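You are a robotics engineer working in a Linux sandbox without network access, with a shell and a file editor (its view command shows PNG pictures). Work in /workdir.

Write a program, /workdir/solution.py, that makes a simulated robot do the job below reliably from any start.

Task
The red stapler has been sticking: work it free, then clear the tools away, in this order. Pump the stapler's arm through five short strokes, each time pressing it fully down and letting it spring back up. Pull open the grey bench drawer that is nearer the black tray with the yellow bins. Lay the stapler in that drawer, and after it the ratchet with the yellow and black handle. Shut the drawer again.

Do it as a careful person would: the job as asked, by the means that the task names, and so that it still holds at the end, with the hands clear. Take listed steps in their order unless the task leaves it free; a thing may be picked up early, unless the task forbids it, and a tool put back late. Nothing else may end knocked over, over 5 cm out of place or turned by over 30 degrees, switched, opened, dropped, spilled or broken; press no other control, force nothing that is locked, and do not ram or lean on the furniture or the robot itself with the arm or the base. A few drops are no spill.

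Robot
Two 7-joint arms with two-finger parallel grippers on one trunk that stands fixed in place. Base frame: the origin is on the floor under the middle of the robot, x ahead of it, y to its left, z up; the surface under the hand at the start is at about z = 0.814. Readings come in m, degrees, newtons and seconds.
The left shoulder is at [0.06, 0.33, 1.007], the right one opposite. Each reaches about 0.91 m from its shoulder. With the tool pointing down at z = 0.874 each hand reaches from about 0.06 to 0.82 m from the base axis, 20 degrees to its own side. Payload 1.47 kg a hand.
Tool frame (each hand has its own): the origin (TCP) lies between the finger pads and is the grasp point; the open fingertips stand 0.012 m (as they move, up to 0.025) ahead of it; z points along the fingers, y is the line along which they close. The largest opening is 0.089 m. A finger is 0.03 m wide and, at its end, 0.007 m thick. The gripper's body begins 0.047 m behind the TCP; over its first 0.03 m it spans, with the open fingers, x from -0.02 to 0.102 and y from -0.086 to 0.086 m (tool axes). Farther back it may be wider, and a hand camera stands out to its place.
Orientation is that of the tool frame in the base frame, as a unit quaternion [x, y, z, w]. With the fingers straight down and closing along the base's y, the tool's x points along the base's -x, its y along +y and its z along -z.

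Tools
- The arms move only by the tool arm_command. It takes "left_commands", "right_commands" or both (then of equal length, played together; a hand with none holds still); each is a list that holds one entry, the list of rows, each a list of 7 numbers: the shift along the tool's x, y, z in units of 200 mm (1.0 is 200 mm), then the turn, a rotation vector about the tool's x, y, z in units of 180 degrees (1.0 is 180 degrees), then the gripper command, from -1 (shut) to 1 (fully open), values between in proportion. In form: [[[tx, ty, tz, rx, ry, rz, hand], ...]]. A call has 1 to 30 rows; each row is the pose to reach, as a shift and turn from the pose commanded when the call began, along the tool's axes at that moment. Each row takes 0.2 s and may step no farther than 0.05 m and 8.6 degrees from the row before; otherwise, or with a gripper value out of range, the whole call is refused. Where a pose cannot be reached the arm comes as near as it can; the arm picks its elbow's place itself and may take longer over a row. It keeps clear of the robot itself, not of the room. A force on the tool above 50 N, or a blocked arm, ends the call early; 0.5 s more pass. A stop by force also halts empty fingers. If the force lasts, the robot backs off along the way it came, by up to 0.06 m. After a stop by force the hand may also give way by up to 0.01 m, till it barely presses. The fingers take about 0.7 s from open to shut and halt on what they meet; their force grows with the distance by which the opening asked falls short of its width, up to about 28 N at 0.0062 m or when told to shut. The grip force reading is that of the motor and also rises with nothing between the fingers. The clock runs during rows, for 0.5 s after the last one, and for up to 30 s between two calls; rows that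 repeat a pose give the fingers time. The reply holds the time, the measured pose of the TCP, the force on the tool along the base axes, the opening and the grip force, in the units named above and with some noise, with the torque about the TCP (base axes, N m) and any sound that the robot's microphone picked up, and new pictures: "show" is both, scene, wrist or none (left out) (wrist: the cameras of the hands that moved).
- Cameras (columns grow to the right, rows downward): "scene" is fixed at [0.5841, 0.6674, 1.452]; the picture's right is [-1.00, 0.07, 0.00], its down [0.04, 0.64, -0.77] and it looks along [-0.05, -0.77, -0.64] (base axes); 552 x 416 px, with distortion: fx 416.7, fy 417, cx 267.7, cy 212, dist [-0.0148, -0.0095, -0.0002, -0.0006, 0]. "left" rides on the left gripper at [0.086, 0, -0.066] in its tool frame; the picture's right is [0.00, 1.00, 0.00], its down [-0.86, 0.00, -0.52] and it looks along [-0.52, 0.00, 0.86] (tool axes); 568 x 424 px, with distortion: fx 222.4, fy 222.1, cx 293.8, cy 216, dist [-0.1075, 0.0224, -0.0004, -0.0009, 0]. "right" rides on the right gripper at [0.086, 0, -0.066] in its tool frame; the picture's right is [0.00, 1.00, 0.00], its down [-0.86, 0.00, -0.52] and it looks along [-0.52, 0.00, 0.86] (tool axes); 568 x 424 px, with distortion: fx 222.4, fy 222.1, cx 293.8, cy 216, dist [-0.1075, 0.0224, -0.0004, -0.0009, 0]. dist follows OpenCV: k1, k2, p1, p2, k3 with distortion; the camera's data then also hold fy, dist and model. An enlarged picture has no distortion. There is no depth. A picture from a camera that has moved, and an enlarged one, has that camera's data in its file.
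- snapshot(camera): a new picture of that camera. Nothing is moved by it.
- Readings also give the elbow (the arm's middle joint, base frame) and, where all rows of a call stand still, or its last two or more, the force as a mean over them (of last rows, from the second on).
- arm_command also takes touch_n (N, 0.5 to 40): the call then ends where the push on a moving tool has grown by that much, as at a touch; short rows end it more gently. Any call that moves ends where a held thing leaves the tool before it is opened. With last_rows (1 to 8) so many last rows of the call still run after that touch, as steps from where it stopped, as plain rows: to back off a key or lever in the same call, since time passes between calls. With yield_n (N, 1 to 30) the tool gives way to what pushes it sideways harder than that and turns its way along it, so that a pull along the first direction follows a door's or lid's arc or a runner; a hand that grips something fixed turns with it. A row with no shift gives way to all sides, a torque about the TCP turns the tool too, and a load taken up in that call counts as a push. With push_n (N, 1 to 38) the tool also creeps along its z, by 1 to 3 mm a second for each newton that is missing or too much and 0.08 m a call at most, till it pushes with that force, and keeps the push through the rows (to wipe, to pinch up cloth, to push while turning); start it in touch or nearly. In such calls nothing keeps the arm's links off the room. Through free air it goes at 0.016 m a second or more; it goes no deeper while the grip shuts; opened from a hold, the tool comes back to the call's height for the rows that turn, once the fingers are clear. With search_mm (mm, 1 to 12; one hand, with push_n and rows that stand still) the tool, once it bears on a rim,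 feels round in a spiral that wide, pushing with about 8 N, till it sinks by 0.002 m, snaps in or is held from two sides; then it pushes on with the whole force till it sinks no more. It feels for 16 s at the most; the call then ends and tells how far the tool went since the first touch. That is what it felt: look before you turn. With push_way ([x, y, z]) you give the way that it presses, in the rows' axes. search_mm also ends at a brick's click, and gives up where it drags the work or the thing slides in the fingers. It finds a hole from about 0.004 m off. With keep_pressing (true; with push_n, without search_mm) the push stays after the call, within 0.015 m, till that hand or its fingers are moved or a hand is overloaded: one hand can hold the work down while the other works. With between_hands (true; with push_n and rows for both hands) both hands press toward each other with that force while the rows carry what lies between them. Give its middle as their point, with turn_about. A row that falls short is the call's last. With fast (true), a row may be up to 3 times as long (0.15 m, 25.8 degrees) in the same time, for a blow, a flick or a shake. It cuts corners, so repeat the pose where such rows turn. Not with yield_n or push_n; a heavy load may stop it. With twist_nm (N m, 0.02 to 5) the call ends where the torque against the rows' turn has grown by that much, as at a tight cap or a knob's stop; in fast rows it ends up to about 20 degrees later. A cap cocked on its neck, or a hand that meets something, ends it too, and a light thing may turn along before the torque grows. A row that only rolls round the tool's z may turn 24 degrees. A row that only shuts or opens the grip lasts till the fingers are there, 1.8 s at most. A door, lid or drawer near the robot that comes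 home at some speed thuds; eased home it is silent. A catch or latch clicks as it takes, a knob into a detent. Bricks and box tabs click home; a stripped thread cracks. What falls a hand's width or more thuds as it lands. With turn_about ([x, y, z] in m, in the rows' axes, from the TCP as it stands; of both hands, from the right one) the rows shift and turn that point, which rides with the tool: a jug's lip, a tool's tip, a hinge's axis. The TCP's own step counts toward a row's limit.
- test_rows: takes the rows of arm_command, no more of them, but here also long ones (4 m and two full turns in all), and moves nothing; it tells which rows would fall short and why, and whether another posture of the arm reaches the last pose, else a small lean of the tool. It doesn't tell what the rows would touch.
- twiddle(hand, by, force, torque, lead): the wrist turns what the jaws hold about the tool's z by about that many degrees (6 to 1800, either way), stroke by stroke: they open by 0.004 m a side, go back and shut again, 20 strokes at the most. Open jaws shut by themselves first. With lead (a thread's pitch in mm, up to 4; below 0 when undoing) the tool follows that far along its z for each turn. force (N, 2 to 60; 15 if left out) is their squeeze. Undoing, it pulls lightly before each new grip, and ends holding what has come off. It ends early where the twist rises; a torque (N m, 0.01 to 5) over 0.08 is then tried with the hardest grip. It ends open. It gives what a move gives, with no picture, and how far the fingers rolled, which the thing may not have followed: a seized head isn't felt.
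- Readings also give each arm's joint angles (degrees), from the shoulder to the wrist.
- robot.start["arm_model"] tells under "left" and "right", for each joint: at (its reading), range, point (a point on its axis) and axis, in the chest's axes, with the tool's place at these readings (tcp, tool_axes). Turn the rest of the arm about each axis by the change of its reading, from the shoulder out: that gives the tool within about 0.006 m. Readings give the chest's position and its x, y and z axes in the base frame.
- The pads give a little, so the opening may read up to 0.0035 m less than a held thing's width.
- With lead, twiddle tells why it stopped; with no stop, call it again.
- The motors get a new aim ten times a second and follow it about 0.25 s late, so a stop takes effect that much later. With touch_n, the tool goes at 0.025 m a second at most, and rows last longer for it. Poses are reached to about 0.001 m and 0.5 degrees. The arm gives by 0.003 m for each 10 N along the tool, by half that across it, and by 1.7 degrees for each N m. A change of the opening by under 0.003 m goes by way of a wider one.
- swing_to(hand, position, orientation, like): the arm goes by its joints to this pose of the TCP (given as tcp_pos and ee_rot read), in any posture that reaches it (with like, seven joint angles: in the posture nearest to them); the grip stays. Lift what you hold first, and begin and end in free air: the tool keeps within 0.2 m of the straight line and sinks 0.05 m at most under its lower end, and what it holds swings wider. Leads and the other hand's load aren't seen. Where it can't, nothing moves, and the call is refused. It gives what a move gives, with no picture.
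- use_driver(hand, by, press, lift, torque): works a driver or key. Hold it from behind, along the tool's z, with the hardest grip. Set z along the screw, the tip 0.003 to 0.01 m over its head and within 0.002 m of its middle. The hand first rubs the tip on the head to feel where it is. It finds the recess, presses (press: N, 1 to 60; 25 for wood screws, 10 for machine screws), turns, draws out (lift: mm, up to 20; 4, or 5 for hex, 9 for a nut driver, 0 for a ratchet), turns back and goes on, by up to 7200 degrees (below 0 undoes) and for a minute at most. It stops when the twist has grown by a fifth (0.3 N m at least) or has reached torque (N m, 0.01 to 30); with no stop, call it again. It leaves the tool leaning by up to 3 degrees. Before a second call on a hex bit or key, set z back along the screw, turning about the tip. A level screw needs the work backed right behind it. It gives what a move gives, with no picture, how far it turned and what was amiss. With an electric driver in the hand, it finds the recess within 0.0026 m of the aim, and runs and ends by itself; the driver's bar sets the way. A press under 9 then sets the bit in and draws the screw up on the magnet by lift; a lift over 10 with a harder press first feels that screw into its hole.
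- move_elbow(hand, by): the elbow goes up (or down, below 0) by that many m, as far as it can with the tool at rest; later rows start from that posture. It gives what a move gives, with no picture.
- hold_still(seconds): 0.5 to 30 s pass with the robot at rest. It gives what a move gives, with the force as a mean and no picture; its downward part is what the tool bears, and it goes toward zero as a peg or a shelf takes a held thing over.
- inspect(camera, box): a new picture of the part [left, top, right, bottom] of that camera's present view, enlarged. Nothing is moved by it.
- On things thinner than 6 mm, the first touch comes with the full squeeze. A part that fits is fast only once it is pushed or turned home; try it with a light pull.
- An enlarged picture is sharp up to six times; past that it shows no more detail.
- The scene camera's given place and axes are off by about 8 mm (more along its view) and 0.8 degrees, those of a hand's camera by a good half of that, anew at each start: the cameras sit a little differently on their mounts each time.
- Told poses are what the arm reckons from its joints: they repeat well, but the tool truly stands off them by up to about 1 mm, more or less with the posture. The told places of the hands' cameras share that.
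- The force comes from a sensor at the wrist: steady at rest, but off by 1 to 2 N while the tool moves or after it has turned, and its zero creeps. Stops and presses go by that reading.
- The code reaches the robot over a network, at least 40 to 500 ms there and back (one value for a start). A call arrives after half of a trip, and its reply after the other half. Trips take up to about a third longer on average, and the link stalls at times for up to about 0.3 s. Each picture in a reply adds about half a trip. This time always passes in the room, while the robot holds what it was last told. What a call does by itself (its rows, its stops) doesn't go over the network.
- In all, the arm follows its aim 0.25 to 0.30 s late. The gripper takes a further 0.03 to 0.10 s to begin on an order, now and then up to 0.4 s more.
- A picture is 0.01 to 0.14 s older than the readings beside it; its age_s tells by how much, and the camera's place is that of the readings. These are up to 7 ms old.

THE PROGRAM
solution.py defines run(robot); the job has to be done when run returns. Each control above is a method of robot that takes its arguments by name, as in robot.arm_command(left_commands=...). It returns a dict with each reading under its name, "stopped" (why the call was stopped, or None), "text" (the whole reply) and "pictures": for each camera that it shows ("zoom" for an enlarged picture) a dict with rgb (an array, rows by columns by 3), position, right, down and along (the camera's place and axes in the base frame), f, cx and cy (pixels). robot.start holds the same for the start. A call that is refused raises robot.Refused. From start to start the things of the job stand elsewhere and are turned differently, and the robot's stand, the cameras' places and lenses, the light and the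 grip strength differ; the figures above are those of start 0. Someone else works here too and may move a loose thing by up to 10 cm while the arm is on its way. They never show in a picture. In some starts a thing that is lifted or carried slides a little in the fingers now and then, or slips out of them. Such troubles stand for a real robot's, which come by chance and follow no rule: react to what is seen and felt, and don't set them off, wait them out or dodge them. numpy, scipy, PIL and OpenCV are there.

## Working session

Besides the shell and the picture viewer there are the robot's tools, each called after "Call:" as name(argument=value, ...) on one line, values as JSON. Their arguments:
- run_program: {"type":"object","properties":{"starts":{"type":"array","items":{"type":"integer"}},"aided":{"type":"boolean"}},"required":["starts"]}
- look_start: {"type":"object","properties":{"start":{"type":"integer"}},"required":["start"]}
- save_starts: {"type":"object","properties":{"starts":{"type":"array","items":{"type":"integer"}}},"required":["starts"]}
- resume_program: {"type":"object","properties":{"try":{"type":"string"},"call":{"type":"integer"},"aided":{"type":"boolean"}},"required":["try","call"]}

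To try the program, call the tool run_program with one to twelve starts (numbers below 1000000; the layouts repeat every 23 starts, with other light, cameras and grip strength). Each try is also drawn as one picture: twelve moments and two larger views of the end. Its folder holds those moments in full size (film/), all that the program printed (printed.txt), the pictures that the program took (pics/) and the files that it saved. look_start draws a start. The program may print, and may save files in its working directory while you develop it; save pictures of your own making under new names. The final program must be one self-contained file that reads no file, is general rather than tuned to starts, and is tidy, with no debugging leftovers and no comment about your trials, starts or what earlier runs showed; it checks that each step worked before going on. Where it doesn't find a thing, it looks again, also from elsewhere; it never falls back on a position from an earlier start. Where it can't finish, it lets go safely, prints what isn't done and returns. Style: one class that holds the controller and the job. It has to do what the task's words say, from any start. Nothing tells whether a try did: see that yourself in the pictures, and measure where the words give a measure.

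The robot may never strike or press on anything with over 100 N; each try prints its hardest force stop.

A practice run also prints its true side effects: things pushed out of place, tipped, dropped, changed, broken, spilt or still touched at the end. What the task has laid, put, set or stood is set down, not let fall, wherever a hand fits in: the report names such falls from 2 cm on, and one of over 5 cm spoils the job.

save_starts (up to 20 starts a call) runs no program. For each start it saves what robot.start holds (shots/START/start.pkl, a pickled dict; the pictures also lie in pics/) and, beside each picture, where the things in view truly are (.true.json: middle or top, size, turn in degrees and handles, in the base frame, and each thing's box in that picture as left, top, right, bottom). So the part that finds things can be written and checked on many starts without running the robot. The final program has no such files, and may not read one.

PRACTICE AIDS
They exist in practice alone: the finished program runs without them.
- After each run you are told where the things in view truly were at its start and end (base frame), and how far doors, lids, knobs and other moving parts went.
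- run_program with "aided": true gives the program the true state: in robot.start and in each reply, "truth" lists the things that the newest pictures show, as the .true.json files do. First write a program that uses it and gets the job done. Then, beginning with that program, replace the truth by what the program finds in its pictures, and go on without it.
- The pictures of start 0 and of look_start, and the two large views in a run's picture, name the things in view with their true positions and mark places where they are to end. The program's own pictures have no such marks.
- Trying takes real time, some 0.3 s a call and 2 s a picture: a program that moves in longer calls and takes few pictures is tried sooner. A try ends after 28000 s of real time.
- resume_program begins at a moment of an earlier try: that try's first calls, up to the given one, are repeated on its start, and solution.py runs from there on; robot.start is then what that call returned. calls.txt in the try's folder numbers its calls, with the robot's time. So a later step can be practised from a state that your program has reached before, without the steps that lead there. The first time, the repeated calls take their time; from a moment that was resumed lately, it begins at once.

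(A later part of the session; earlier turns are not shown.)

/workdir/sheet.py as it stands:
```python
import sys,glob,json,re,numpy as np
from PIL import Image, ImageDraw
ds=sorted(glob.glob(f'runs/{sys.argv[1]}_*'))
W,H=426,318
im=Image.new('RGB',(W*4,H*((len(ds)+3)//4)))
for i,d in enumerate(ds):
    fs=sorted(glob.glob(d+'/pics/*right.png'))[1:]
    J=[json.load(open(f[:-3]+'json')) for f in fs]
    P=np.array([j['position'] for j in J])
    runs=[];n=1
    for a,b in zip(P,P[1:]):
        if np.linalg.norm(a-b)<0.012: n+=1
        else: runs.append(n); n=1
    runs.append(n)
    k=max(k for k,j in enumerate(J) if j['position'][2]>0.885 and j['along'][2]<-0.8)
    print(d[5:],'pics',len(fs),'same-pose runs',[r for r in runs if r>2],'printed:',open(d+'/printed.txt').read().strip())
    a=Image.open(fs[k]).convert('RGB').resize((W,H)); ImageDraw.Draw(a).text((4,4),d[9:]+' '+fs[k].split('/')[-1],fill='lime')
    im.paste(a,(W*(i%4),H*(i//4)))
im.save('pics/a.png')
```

Call:
run_program(starts=[300,301,302,303,304,305,306,307,308,309,310,311], aided=false)

```text
start 300: the program ran to its end; ended at 306 s after 143 calls; force stops 0; side effects: none; picture: runs/029_start300/film.png
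truly, at the start (base frame, m): stapler arm middle [0.722, -0.348, 0.867], turned to -0.0 degrees (shut 0.0, open 9.0); right bench drawer middle [0.945, -0.053, 0.679], slid to 0.0 (shut 0.0, open 0.36); stapler middle [0.723, -0.348, 0.842], turned 172.0 degrees; ratchet middle [0.627, -0.21, 0.842], turned 38.0 degrees; parts bin middle [0.449, -0.638, 0.877], turned -134.0 degrees; parts bin middle [0.568, -0.521, 0.877], turned -135.0 degrees
truly, at the end (base frame, m): right bench drawer middle [0.945, -0.053, 0.679], slid to 0.0 (shut 0.0, open 0.36); parts bin middle [0.449, -0.638, 0.877], turned -134.0 degrees; parts bin middle [0.568, -0.521, 0.877], turned -135.0 degrees
truly, parts that move: stapler arm turns from 0 (shut) to 9 (open) degrees: -0 at the start, -0 to 9 on the way, -0 at the end; right bench drawer slides from 0 (shut) to 360 (open) mm: 0 at the start, 0 to 345.6 on the way, 0 at the end; tare key slides from 0 (shut) to 2 (open) mm: -0 at the start, -0 to -0 on the way, -0 at the end; scale power key slides from 0 (shut) to 2 (open) mm: -0 at the start, -0 to -0 on the way, -0 at the end; remote power key slides from 0 (shut) to 2 (open) mm: -0 at the start, -0 to -0 on the way, -0 at the end; down key slides from 0 (shut) to 2 (open) mm: -0 at the start, -0 to -0 on the way, -0 at the end; lift key slides from 0 (shut) to 2 (open) mm: -0 at the start, -0 to -0 on the way, -0 at the end; come key slides from 0 (shut) to 2 (open) mm: -0 at the start, -0 to -0 on the way, -0 at the end

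start 301: the program ran to its end; ended at 216 s after 114 calls; force stops 0; side effects: none; picture: runs/029_start301/film.png
truly, at the start (base frame, m): stapler arm middle [0.764, -0.137, 0.867], turned to -0.0 degrees (shut 0.0, open 9.0); right bench drawer middle [0.981, -0.018, 0.679], slid to 0.0 (shut 0.0, open 0.36); stapler middle [0.763, -0.136, 0.842], turned -15.0 degrees; ratchet middle [0.627, -0.28, 0.842], turned 147.0 degrees; parts bin middle [0.484, -0.603, 0.877], turned -134.0 degrees; parts bin middle [0.603, -0.486, 0.877], turned -135.0 degrees
truly, at the end (base frame, m): right bench drawer middle [0.981, -0.018, 0.679], slid to 0.0 (shut 0.0, open 0.36); ratchet middle [0.863, -0.045, 0.665], turned -120.0 degrees; parts bin middle [0.484, -0.603, 0.877], turned -134.0 degrees; parts bin middle [0.603, -0.486, 0.877], turned -135.0 degrees
truly, parts that move: stapler arm turns from 0 (shut) to 9 (open) degrees: -0 at the start, -0 to 9 on the way, -0 at the end; right bench drawer slides from 0 (shut) to 360 (open) mm: 0 at the start, 0 to 345.8 on the way, 0 at the end; tare key slides from 0 (shut) to 2 (open) mm: -0 at the start, -0 to -0 on the way, -0 at the end; scale power key slides from 0 (shut) to 2 (open) mm: -0 at the start, -0 to -0 on the way, -0 at the end; remote power key slides from 0 (shut) to 2 (open) mm: -0 at the start, -0 to -0 on the way, -0 at the end; down key slides from 0 (shut) to 2 (open) mm: -0 at the start, -0 to -0 on the way, -0 at the end; lift key slides from 0 (shut) to 2 (open) mm: -0 at the start, -0 to -0 on the way, -0 at the end; come key slides from 0 (shut) to 2 (open) mm: -0 at the start, -0 to -0 on the way, -0 at the end

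start 302: the program ran to its end; ended at 248 s after 125 calls; force stops 0; side effects: none; picture: runs/029_start302/film.png
truly, at the start (base frame, m): stapler arm middle [0.628, -0.317, 0.867], turned to -0.0 degrees (shut 0.0, open 9.0); right bench drawer middle [0.875, -0.053, 0.679], slid to 0.0 (shut 0.0, open 0.36); stapler middle [0.628, -0.318, 0.842], turned 74.0 degrees; ratchet middle [0.798, -0.505, 0.842], turned 86.0 degrees; parts bin middle [0.497, -0.521, 0.877], turned -135.0 degrees
truly, at the end (base frame, m): stapler arm middle [0.884, -0.202, 0.69], turned to -0.0 degrees (shut 0.0, open 9.0); right bench drawer middle [0.875, -0.053, 0.679], slid to -0.0 (shut 0.0, open 0.36); parts bin middle [0.378, -0.638, 0.877], turned -134.0 degrees; parts bin middle [0.497, -0.521, 0.877], turned -135.0 degrees
truly, parts that move: stapler arm turns from 0 (shut) to 9 (open) degrees: -0 at the start, -0 to 9 on the way, -0 at the end; right bench drawer slides from 0 (shut) to 360 (open) mm: 0 at the start, 0 to 347.3 on the way, -0 at the end; tare key slides from 0 (shut) to 2 (open) mm: -0 at the start, -0 to -0 on the way, -0 at the end; scale power key slides from 0 (shut) to 2 (open) mm: -0 at the start, -0 to -0 on the way, -0 at the end; remote power key slides from 0 (shut) to 2 (open) mm: -0 at the start, -0 to -0 on the way, -0 at the end; down key slides from 0 (shut) to 2 (open) mm: -0 at the start, -0 to -0 on the way, -0 at the end; lift key slides from 0 (shut) to 2 (open) mm: -0 at the start, -0 to -0 on the way, -0 at the end; come key slides from 0 (shut) to 2 (open) mm: -0 at the start, -0 to -0 on the way, -0 at the end

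start 303: the program ran to its end; ended at 230 s after 111 calls; force stops 0; side effects: none; picture: runs/029_start303/film.png
truly, at the start (base frame, m): stapler arm middle [0.919, -0.38, 0.867], turned to -0.0 degrees (shut 0.0, open 9.0); right bench drawer middle [0.91, -0.018, 0.679], slid to 0.0 (shut 0.0, open 0.36); stapler middle [0.917, -0.38, 0.842], turned -5.0 degrees; ratchet middle [0.65, -0.242, 0.842], turned 70.0 degrees; parts bin middle [0.414, -0.603, 0.877], turned -134.0 degrees; parts bin middle [0.533, -0.486, 0.877], turned -135.0 degrees
truly, at the end (base frame, m): stapler arm middle [0.977, -0.109, 0.69], turned to -0.0 degrees (shut 0.0, open 9.0); right bench drawer middle [0.91, -0.018, 0.679], slid to -0.0 (shut 0.0, open 0.36); parts bin middle [0.414, -0.603, 0.877], turned -134.0 degrees; parts bin middle [0.533, -0.486, 0.877], turned -135.0 degrees
truly, parts that move: stapler arm turns from 0 (shut) to 9 (open) degrees: -0 at the start, -0 to 9 on the way, -0 at the end; right bench drawer slides from 0 (shut) to 360 (open) mm: 0 at the start, 0 to 346.8 on the way, -0 at the end; tare key slides from 0 (shut) to 2 (open) mm: -0 at the start, -0 to -0 on the way, -0 at the end; scale power key slides from 0 (shut) to 2 (open) mm: -0 at the start, -0 to -0 on the way, -0 at the end; remote power key slides from 0 (shut) to 2 (open) mm: -0 at the start, -0 to -0 on the way, -0 at the end; down key slides from 0 (shut) to 2 (open) mm: -0 at the start, -0 to -0 on the way, -0 at the end; lift key slides from 0 (shut) to 2 (open) mm: -0 at the start, -0 to -0 on the way, -0 at the end; come key slides from 0 (shut) to 2 (open) mm: -0 at the start, -0 to -0 on the way, -0 at the end

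start 304: the program ran to its end; ended at 251 s after 140 calls; force stops 0; side effects: none; picture: runs/029_start304/film.png
truly, at the start (base frame, m): stapler arm middle [0.631, -0.367, 0.867], turned to -0.0 degrees (shut 0.0, open 9.0); right bench drawer middle [0.91, -0.088, 0.679], slid to 0.0 (shut 0.0, open 0.36); stapler middle [0.632, -0.366, 0.842], turned -122.0 degrees; ratchet middle [0.757, -0.467, 0.842], turned 146.0 degrees; parts bin middle [0.414, -0.674, 0.877], turned -134.0 degrees; parts bin middle [0.533, -0.556, 0.877], turned -135.0 degrees
truly, at the end (base frame, m): right bench drawer middle [0.91, -0.088, 0.679], slid to -0.0 (shut 0.0, open 0.36); parts bin middle [0.414, -0.674, 0.877], turned -134.0 degrees; parts bin middle [0.533, -0.556, 0.877], turned -135.0 degrees
truly, parts that move: stapler arm turns from 0 (shut) to 9 (open) degrees: -0 at the start, -0 to 9 on the way, -0 at the end; right bench drawer slides from 0 (shut) to 360 (open) mm: 0 at the start, 0 to 344.7 on the way, -0 at the end; tare key slides from 0 (shut) to 2 (open) mm: -0 at the start, -0 to -0 on the way, -0 at the end; scale power key slides from 0 (shut) to 2 (open) mm: -0 at the start, -0 to -0 on the way, -0 at the end; remote power key slides from 0 (shut) to 2 (open) mm: -0 at the start, -0 to -0 on the way, -0 at the end; down key slides from 0 (shut) to 2 (open) mm: -0 at the start, -0 to -0 on the way, -0 at the end; lift key slides from 0 (shut) to 2 (open) mm: -0 at the start, -0 to -0 on the way, -0 at the end

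start 305: the program ran to its end; ended at 251 s after 126 calls; force stops 0; side effects: none; picture: runs/029_start305/film.png
truly, at the start (base frame, m): stapler arm middle [0.655, -0.266, 0.867], turned to -0.0 degrees (shut 0.0, open 9.0); right bench drawer middle [0.839, -0.018, 0.679], slid to 0.0 (shut 0.0, open 0.36); stapler middle [0.656, -0.266, 0.842], turned -174.0 degrees; ratchet middle [0.554, -0.21, 0.842], turned 50.0 degrees; parts bin middle [0.343, -0.603, 0.877], turned -134.0 degrees; parts bin middle [0.462, -0.486, 0.877], turned -135.0 degrees; tare key middle [0.723, -0.016, 0.869], slid to -0.0 (shut 0.0, open 0.002)
truly, at the end (base frame, m): stapler arm middle [0.84, -0.16, 0.69], turned to -0.0 degrees (shut 0.0, open 9.0); right bench drawer middle [0.839, -0.018, 0.679], slid to 0.0 (shut 0.0, open 0.36); parts bin middle [0.343, -0.603, 0.877], turned -134.0 degrees; parts bin middle [0.462, -0.486, 0.877], turned -135.0 degrees
truly, parts that move: stapler arm turns from 0 (shut) to 9 (open) degrees: -0 at the start, -0 to 9 on the way, -0 at the end; right bench drawer slides from 0 (shut) to 360 (open) mm: 0 at the start, 0 to 343.3 on the way, 0 at the end; tare key slides from 0 (shut) to 2 (open) mm: -0 at the start, -0 to -0 on the way, -0 at the end; remote power key slides from 0 (shut) to 2 (open) mm: -0 at the start, -0 to -0 on the way, -0 at the end; scale power key slides from 0 (shut) to 2 (open) mm: -0 at the start, -0 to -0 on the way, -0 at the end; down key slides from 0 (shut) to 2 (open) mm: -0 at the start, -0 to -0 on the way, -0 at the end; lift key slides from 0 (shut) to 2 (open) mm: -0 at the start, -0 to -0 on the way, -0 at the end; come key slides from 0 (shut) to 2 (open)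 mm: -0 at the start, -0 to -0 on the way, -0 at the end

start 306: the program ran to its end; ended at 222 s after 110 calls; force stops 0; side effects: none; picture: runs/029_start306/film.png
truly, at the start (base frame, m): stapler arm middle [0.749, -0.349, 0.867], turned to -0.0 degrees (shut 0.0, open 9.0); right bench drawer middle [0.839, -0.088, 0.679], slid to 0.0 (shut 0.0, open 0.36); stapler middle [0.75, -0.35, 0.842], turned 139.0 degrees; ratchet middle [0.656, -0.401, 0.842], turned 137.0 degrees
truly, at the end (base frame, m): stapler arm middle [0.825, -0.246, 0.69], turned to -0.0 degrees (shut 0.0, open 9.0); right bench drawer middle [0.839, -0.088, 0.679], slid to -0.0 (shut 0.0, open 0.36); parts bin middle [0.462, -0.556, 0.877], turned -135.0 degrees; parts bin middle [0.343, -0.674, 0.877], turned -134.0 degrees
truly, parts that move: stapler arm turns from 0 (shut) to 9 (open) degrees: -0 at the start, -0 to 9 on the way, -0 at the end; right bench drawer slides from 0 (shut) to 360 (open) mm: 0 at the start, 0 to 346.8 on the way, -0 at the end; tare key slides from 0 (shut) to 2 (open) mm: -0 at the start, -0 to -0 on the way, -0 at the end; scale power key slides from 0 (shut) to 2 (open) mm: -0 at the start, -0 to -0 on the way, -0 at the end; remote power key slides from 0 (shut) to 2 (open) mm: -0 at the start, -0 to -0 on the way, -0 at the end; down key slides from 0 (shut) to 2 (open) mm: -0 at the start, -0 to -0 on the way, -0 at the end; lift key slides from 0 (shut) to 2 (open) mm: -0 at the start, -0 to -0 on the way, -0 at the end; come key slides from 0 (shut) to 2 (open) mm: -0 at the start, -0 to -0 on the way, -0 at the end

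start 307: the program ran to its end; ended at 231 s after 114 calls; force stops 0; side effects: none; picture: runs/029_start307/film.png
truly, at the start (base frame, m): stapler arm middle [0.735, -0.183, 0.867], turned to -0.0 degrees (shut 0.0, open 9.0); right bench drawer middle [0.91, 0.053, 0.679], slid to 0.0 (shut 0.0, open 0.36); stapler middle [0.734, -0.182, 0.842], turned -12.0 degrees; ratchet middle [0.611, -0.222, 0.842], turned 150.0 degrees; parts bin middle [0.413, -0.532, 0.877], turned -134.0 degrees; parts bin middle [0.533, -0.415, 0.877], turned -135.0 degrees; rugged tablet middle [0.577, -0.998, 1.021], turned -135.0 degrees; clamp lever middle [0.511, -1.017, 0.93], turned to 0.0 degrees (shut 0.0, open 75.0); tablet holder middle [0.584, -1.006, 0.912], slid to -0.0 (shut 0.0, open 0.06)
truly, at the end (base frame, m): right bench drawer middle [0.91, 0.053, 0.679], slid to 0.0 (shut 0.0, open 0.36); ratchet middle [0.798, 0.025, 0.665], turned -121.0 degrees; parts bin middle [0.413, -0.532, 0.877], turned -134.0 degrees; parts bin middle [0.533, -0.415, 0.877], turned -135.0 degrees
truly, parts that move: stapler arm turns from 0 (shut) to 9 (open) degrees: -0 at the start, -0 to 9 on the way, -0 at the end; right bench drawer slides from 0 (shut) to 360 (open) mm: 0 at the start, 0 to 344.9 on the way, 0 at the end; clamp lever turns from 0 (shut) to 75 (open) degrees: 0 at the start, 0 to 0 on the way, 0 at the end; tablet holder slides from 0 (shut) to 60 (open) mm: -0 at the start, -0 to -0 on the way, -0 at the end; tare key slides from 0 (shut) to 2 (open) mm: -0 at the start, -0 to -0 on the way, -0 at the end; remote power key slides from 0 (shut) to 2 (open) mm: -0 at the start, -0 to -0 on the way, -0 at the end; scale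 power key slides from 0 (shut) to 2 (open) mm: -0 at the start, -0 to -0 on the way, -0 at the end; down key slides from 0 (shut) to 2 (open) mm: -0 at the start, -0 to -0 on the way, -0 at the end

start 308: the program ran to its end; ended at 292 s after 150 calls; force stops 0; side effects: none; picture: runs/029_start308/film.png
truly, at the start (base frame, m): stapler arm middle [0.605, -0.173, 0.867], turned to -0.0 degrees (shut 0.0, open 9.0); right bench drawer middle [0.875, 0.018, 0.679], slid to 0.0 (shut 0.0, open 0.36); stapler middle [0.605, -0.172, 0.842], turned -64.0 degrees; ratchet middle [0.723, -0.414, 0.842], turned -56.0 degrees; parts bin middle [0.497, -0.45, 0.877], turned -135.0 degrees
truly, at the end (base frame, m): right bench drawer middle [0.872, 0.021, 0.679], slid to 0.0043 (shut 0.0, open 0.36); parts bin middle [0.378, -0.568, 0.877], turned -134.0 degrees; parts bin middle [0.497, -0.45, 0.877], turned -135.0 degrees
truly, parts that move: stapler arm turns from 0 (shut) to 9 (open) degrees: -0 at the start, -0 to 9 on the way, -0 at the end; right bench drawer slides from 0 (shut) to 360 (open) mm: 0 at the start, 0 to 347.3 on the way, 4.3 at the end; tare key slides from 0 (shut) to 2 (open) mm: -0 at the start, -0 to -0 on the way, -0 at the end; scale power key slides from 0 (shut) to 2 (open) mm: -0 at the start, -0 to -0 on the way, -0 at the end
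Stopped, since the drawer did not go home. Not done: shut the drawer.

start 309: the program ran to its end; ended at 298 s after 134 calls; force stops 0; side effects: none; picture: runs/029_start309/film.png
truly, at the start (base frame, m): stapler arm middle [0.836, -0.107, 0.867], turned to -0.0 degrees (shut 0.0, open 9.0); right bench drawer middle [0.706, 0.181, 0.679], slid to 0.0 (shut 0.0, open 0.36); stapler middle [0.835, -0.108, 0.842], turned 40.0 degrees; ratchet middle [0.695, -0.261, 0.842], turned -34.0 degrees; scale power key middle [0.622, 0.14, 0.869], slid to -0.0 (shut 0.0, open 0.002); tare key middle [0.622, 0.1, 0.869], slid to -0.0 (shut 0.0, open 0.002); parts scale middle [0.725, 0.215, 0.863], turned -90.0 degrees; bolt middle [0.658, 0.457, 0.839], turned 66.0 degrees
truly, at the end (base frame, m): stapler arm middle [0.655, 0.059, 0.692], turned to -0.0 degrees (shut 0.0, open 9.0); right bench drawer middle [0.706, 0.181, 0.679], slid to 0.0 (shut 0.0, open 0.36); stapler middle [0.651, 0.061, 0.667], turned -90.0 degrees; ratchet middle [0.648, 0.263, 0.665], turned 90.0 degrees; nut middle [0.63, 0.623, 0.844], turned 25.0 degrees; bolt middle [0.658, 0.457, 0.839], turned 66.0 degrees; nut middle [0.658, 0.632, 0.844], turned 2.0 degrees; nut middle [0.652, 0.665, 0.844], turned -21.0 degrees; steel parts dish middle [0.66, 0.635, 0.847], turned -90.0 degrees; bolt middle [0.684, 0.507, 0.839], turned -176.0 degrees
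truly, parts that move: stapler arm turns from 0 (shut) to 9 (open) degrees: -0 at the start, -0 to 9 on the way, -0 at the end; right bench drawer slides from 0 (shut) to 360 (open) mm: 0 at the start, 0 to 219.9 on the way, 0 at the end; scale power key slides from 0 (shut) to 2 (open) mm: -0 at the start, -0 to -0 on the way, -0 at the end; tare key slides from 0 (shut) to 2 (open) mm: -0 at the start, -0 to -0 on the way, -0 at the end; remote power key slides from 0 (shut) to 2 (open) mm: -0 at the start, -0 to -0 on the way, -0 at the end; down key slides from 0 (shut) to 2 (open) mm: -0 at the start, -0 to -0 on the way, -0 at the end; lift key slides from 0 (shut) to 2 (open) mm: -0 at the start, -0 to -0 on the way, -0 at the end; come key slides from 0 (shut) to 2 (open) mm: -0 at the start, -0 to -0 on the way, -0 at the end

start 310: the program ran to its end; ended at 225 s after 115 calls; force stops 0; side effects: none; picture: runs/029_start310/film.png
truly, at the start (base frame, m): stapler arm middle [0.821, -0.157, 0.867], turned to -0.0 degrees (shut 0.0, open 9.0); right bench drawer middle [0.945, 0.018, 0.679], slid to 0.0 (shut 0.0, open 0.36); stapler middle [0.822, -0.158, 0.842], turned 154.0 degrees; ratchet middle [0.71, -0.293, 0.842], turned 162.0 degrees; parts bin middle [0.568, -0.45, 0.877], turned -135.0 degrees
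truly, at the end (base frame, m): stapler arm middle [0.946, -0.122, 0.69], turned to -0.0 degrees (shut 0.0, open 9.0); right bench drawer middle [0.945, 0.018, 0.679], slid to 0.0 (shut 0.0, open 0.36); ratchet middle [0.834, -0.011, 0.665], turned -120.0 degrees; parts bin middle [0.449, -0.568, 0.877], turned -134.0 degrees; parts bin middle [0.568, -0.45, 0.877], turned -135.0 degrees
truly, parts that move: stapler arm turns from 0 (shut) to 9 (open) degrees: -0 at the start, -0 to 9 on the way, -0 at the end; right bench drawer slides from 0 (shut) to 360 (open) mm: 0 at the start, 0 to 344 on the way, 0 at the end; tare key slides from 0 (shut) to 2 (open) mm: -0 at the start, -0 to -0 on the way, -0 at the end; scale power key slides from 0 (shut) to 2 (open) mm: -0 at the start, -0 to -0 on the way, -0 at the end; remote power key slides from 0 (shut) to 2 (open) mm: -0 at the start, -0 to -0 on the way, -0 at the end; down key slides from 0 (shut) to 2 (open) mm: -0 at the start, -0 to -0 on the way, -0 at the end; lift key slides from 0 (shut) to 2 (open) mm: -0 at the start, -0 to -0 on the way, -0 at the end; come key slides from 0 (shut) to 2 (open) mm: -0 at the start, -0 to -0 on the way, -0 at the end

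start 311: the program ran to its end; ended at 295 s after 138 calls; force stops 0; side effects: none; picture: runs/029_start311/film.png
truly, at the start (base frame, m): stapler arm middle [0.847, -0.164, 0.867], turned to -0.0 degrees (shut 0.0, open 9.0); right bench drawer middle [0.945, 0.018, 0.679], slid to 0.0 (shut 0.0, open 0.36); stapler middle [0.848, -0.165, 0.842], turned 151.0 degrees; ratchet middle [0.633, -0.201, 0.842], turned 29.0 degrees; parts bin middle [0.568, -0.45, 0.877], turned -135.0 degrees
truly, at the end (base frame, m): stapler arm middle [0.964, -0.113, 0.69], turned to -0.0 degrees (shut 0.0, open 9.0); right bench drawer middle [0.945, 0.018, 0.679], slid to 0.0 (shut 0.0, open 0.36); ratchet middle [0.831, -0.01, 0.665], turned -120.0 degrees; parts bin middle [0.449, -0.568, 0.877], turned -134.0 degrees; parts bin middle [0.568, -0.45, 0.877], turned -135.0 degrees
truly, parts that move: stapler arm turns from 0 (shut) to 9 (open) degrees: -0 at the start, -0 to 9 on the way, -0 at the end; right bench drawer slides from 0 (shut) to 360 (open) mm: 0 at the start, 0 to 342.1 on the way, 0 at the end; tare key slides from 0 (shut) to 2 (open) mm: -0 at the start, -0 to -0 on the way, -0 at the end; scale power key slides from 0 (shut) to 2 (open) mm: -0 at the start, -0 to -0 on the way, -0 at the end; remote power key slides from 0 (shut) to 2 (open) mm: -0 at the start, -0 to -0 on the way, -0 at the end; down key slides from 0 (shut) to 2 (open) mm: -0 at the start, -0 to -0 on the way, -0 at the end; lift key slides from 0 (shut) to 2 (open) mm: -0 at the start, -0 to -0 on the way, -0 at the end; come key slides from 0 (shut) to 2 (open) mm: -0 at the start, -0 to -0 on the way, -0 at the end
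```

```bash
cd /workdir && python3 sheet.py 029
```

```text
029_start300 pics 30 same-pose runs [6, 4] printed: 
029_start301 pics 21 same-pose runs [6] printed: 
029_start302 pics 24 same-pose runs [6] printed: 
029_start303 pics 21 same-pose runs [6] printed: 
029_start304 pics 30 same-pose runs [3, 4, 3] printed: 
029_start305 pics 26 same-pose runs [6, 4] printed: 
029_start306 pics 21 same-pose runs [6] printed: 
029_start307 pics 21 same-pose runs [6] printed: 
029_start308 pics 21 same-pose runs [6] printed: Stopped, since the drawer did not go home. Not done: shut the drawer.
029_start309 pics 29 same-pose runs [6] printed: 
029_start310 pics 21 same-pose runs [6] printed: 
029_start311 pics 28 same-pose runs [6] printed: 
```

View /workdir/pics/a.png

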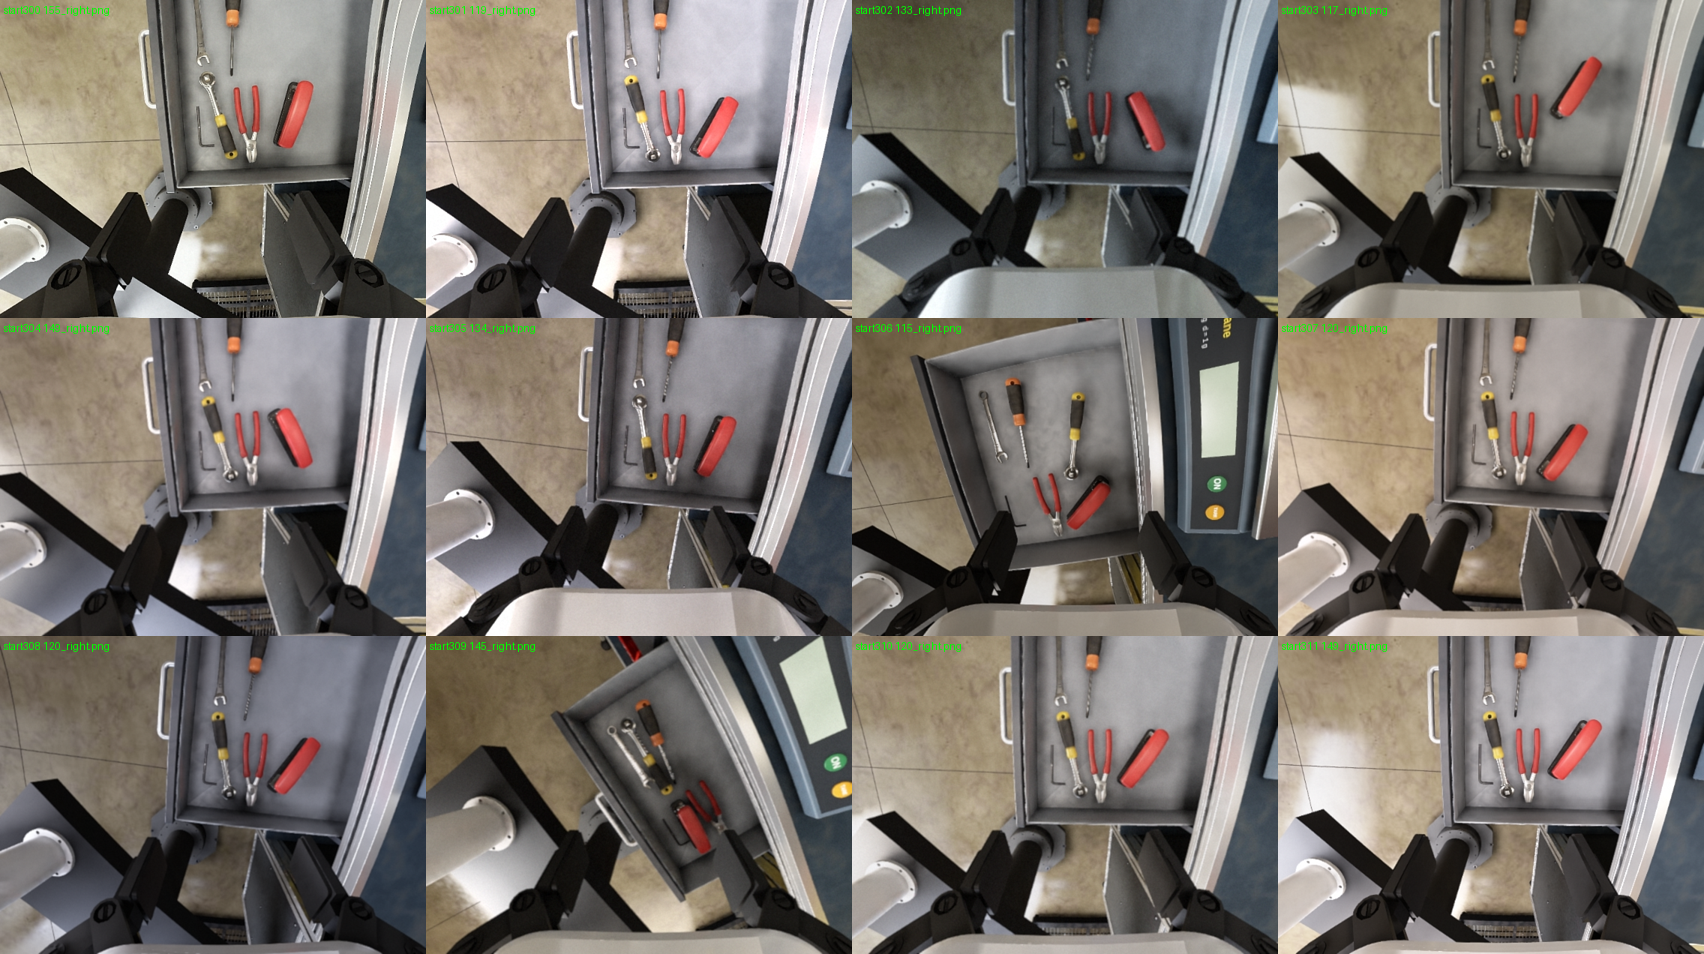

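```bash
cd /workdir && ls src && wc -l src/* && cat src/g_drawer.py
```

```text
a_head.py
b_robot.py
c_bench.py
d_tools.py
e_hold.py
f_pump.py
g_drawer.py
h_slip.py
i_stow.py
j_job.py
z_run.py
  127 src/a_head.py
  323 src/b_robot.py
   99 src/c_bench.py
  191 src/d_tools.py
  103 src/e_hold.py
   56 src/f_pump.py
   87 src/g_drawer.py
   35 src/h_slip.py
  188 src/i_stow.py
   38 src/j_job.py
    3 src/z_run.py
 1250 total
    # ------------------------------------------------------------------ the drawer

    def on_handle(self, grip, out, back=0.0):
        """The hand's pose on the handle of the drawer that far out, or backed off from it along the fingers."""
        return Pose(self.to_base(grip.p + out * Y - back * grip.R[..., 2]), self.bench.R @ grip.R)

    def plan_pull(self, hand):
        """The grip on the handle with which a hand opens the drawer widest: (cost, hand, grip, how wide)."""
        tilt, lean, flip, along = combos(range(30, 61, 5), range(-30, 31, 15), (0, 180), (-0.025, 0, 0.025))
        R = turn(X, -np.radians(tilt)) @ turn(Y, np.radians(lean)) @ turn(UP, np.radians(flip)) @ turn(X, np.pi)
        grips = Grip(along[:, None] * X + HANDLE_Z * UP - 0.006 * R[..., 2], R, HANDLE_OPENING)
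        corners = combos((-PANEL_HALF, PANEL_HALF), [PANEL_OUT], [HANDLE_Z]).T
        widest, going, last = np.zeros(len(R)), np.ones(len(R), bool), None
        cost = np.abs(tilt - 50) + 0.7 * np.abs(lean) + 200 * np.abs(along)
        for out in np.linspace(0, WIDE_OPEN, 59):
            for back in (0.06, 0.04, 0.02, 0.0):
                joints, spare, room = self.assess(hand, self.on_handle(grips, out, back), HANDLE_OPENING, out)
                going &= (spare > 0.004) & (room > 0.004) & (joints[:, 3] < 155)
            going &= last is None or np.abs(joints - last).max(axis=1) < 20
            going &= box_distance(self.to_base(corners + out * Y), ROBOT_PLATE).min() > 0
            widest[going], last = out, joints
            cost += going * 0.02 * (np.maximum(25 - joints[:, 5], 0) + np.maximum(np.abs(joints[:, 6]) - 130, 0)
                                    + np.maximum(joints[:, 3] - 135, 0))
        cost -= 1000 * widest
        best = cost.argmin()
        return cost[best], hand, Grip(grips.p[best], R[best], HANDLE_OPENING), widest[best]

    def spot_handle(self, view, reach):
        """How far out the handle's bright bar shows against the dark drawer front, or None."""
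        step, half = 0.0005, 32
        outs = self.drawer + np.arange(-reach, reach, step)
        points = outs[:, None, None] * Y + np.linspace(-0.05, 0.05, 21)[:, None] * X + HANDLE_Z * UP
        layers = np.dstack([self.brightness(view), view["free"]])
        light, seen = np.moveaxis(self.sample(layers, self.project(view, self.to_base(points))), -1, 0)
        profile = (light * seen).sum(axis=1) / (seen.sum(axis=1) + 1e-6)
        middle, beside = [ndimage.uniform_filter1d(profile, size) for size in (half, half // 3)]
        ridge = middle[half:-half] - np.maximum(beside[:-2 * half], beside[2 * half:])
        ridge *= ndimage.minimum_filter1d(seen.mean(axis=1), 2 * half)[half:-half] > 0.3
        return outs[half + ridge.argmax()] if ridge.max() > 0.25 else None

    def face_handle(self, hand, grip):
        """Stand before the handle, and see whether the drawer is still as far out as the hand left it."""
        for back in (0.06, 0.10, 0.15):
            self.travel(hand, self.on_handle(grip, self.drawer, back))
            out = self.spot_handle(self.picture(hand), back)
            if out is not None:
                out -= self.handle_bias.setdefault(hand, out - self.drawer)
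                if abs(out - self.drawer) > 0.005 + 0.01 * self.drawer:
                    self.drawer = max(out, 0.0)
                return

    def slide_drawer(self, goal):
        """Take the handle, bring the drawer to that opening, let go, and look where it has stayed."""
        hand, grip = self.pull
        self.park(OTHER_HAND if hand == TOOL_HAND else TOOL_HAND)
        self.set_fingers(hand, grip.opening)
        self.swing_over(hand, self.on_handle(grip, self.drawer, 0.06))
        self.face_handle(hand, grip)
        self.move(hand, self.on_handle(grip, self.drawer, 0.04))
        if not self.move(hand, self.on_handle(grip, self.drawer), 0.005, touch_n=6)["stopped"]:
            self.set_fingers(hand, 0.0)
            if abs(self.width(hand) - HANDLE_THICK) < 0.005:
                ease = (1 - np.cos(np.linspace(0, np.pi, 28)[1:])) / 2
                outs = self.drawer + ease * (max(goal, 0.008) - self.drawer)
                self.follow(hand, [self.on_handle(grip, out) for out in outs])
                if goal == 0 and not self.state["stopped"]:
                    self.move(hand, self.on_handle(grip, -0.012), 0.0008, touch_n=10)
                self.drawer = max((self.to_bench(self.pose(hand).p) - grip.p)[1], 0.0)
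            self.set_fingers(hand, grip.opening)
        self.shift(hand, -0.06 * self.pose(hand).R[:, 2], 0.015)
        self.face_handle(hand, grip)

    def open_drawer(self):
        _, hand, grip, widest = min((self.plan_pull(hand) for hand in self.arms), key=lambda plan: plan[0])
        if widest < 0.18:
            raise self.Trouble("the drawer can't be pulled far enough from here")
        self.pull = hand, grip
        self.slide_drawer(widest)
        if self.drawer < widest - 0.025:
            raise self.Trouble("the drawer did not come far enough out")
        self.park(hand)

    def shut_drawer(self):
        self.slide_drawer(0.0)
        if self.drawer > 0.003:
            raise self.Trouble("the drawer did not go home")
```

```bash
cd /workdir && ls runs | tail -20 && ls runs/029_start308 && cat runs/029_start308/printed.txt && tail -60 runs/029_start308/calls.txt | cut -c1-260
```

```text
028_start1
028_start10
028_start11
028_start15
028_start2
028_start20
028_start22
028_start7
029_start300
029_start301
029_start302
029_start303
029_start304
029_start305
029_start306
029_start307
029_start308
029_start309
029_start310
029_start311
calls.txt
film
film.png
pics
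printed.txt
solution.py
Stopped, since the drawer did not go home. Not done: shut the drawer.
91 184.3 s arm_command
92 185.8 s arm_command
93 188.2 s arm_command
94 190.0 s arm_command
95 191.5 s arm_command
96 191.6 s snapshot
97 197.3 s arm_command
98 198.4 s arm_command
99 200.3 s swing_to
100 201.8 s arm_command
101 204.1 s arm_command
102 205.3 s arm_command
103 205.4 s snapshot
104 206.4 s arm_command
105 208.9 s arm_command
106 210.4 s arm_command
107 216.4 s arm_command
108 221.7 s arm_command
109 223.2 s arm_command
110 224.6 s arm_command
111 226.1 s arm_command
112 226.2 s snapshot
113 227.6 s arm_command
114 228.6 s arm_command
115 230.7 s arm_command
116 232.3 s arm_command
117 233.4 s swing_to
118 234.9 s arm_command
119 237.1 s arm_command
120 238.3 s arm_command
121 238.5 s snapshot
122 239.5 s arm_command
123 242.0 s arm_command
124 243.4 s arm_command
125 249.5 s arm_command
126 251.5 s arm_command
127 252.8 s arm_command
128 254.4 s arm_command
129 255.7 s arm_command
130 255.8 s snapshot
131 257.2 s arm_command
132 258.3 s arm_command
133 260.3 s arm_command
134 261.8 s arm_command
135 262.7 s swing_to
136 264.1 s arm_command
137 266.4 s arm_command
138 267.6 s arm_command
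139 267.8 s snapshot
140 268.9 s arm_command
141 271.2 s arm_command
142 272.6 s arm_command
143 278.7 s arm_command
144 280.9 s arm_command
145 282.2 s arm_command
146 283.7 s arm_command
147 284.9 s arm_command
148 285.1 s snapshot
149 290.2 s arm_command
150 291.5 s arm_command
```

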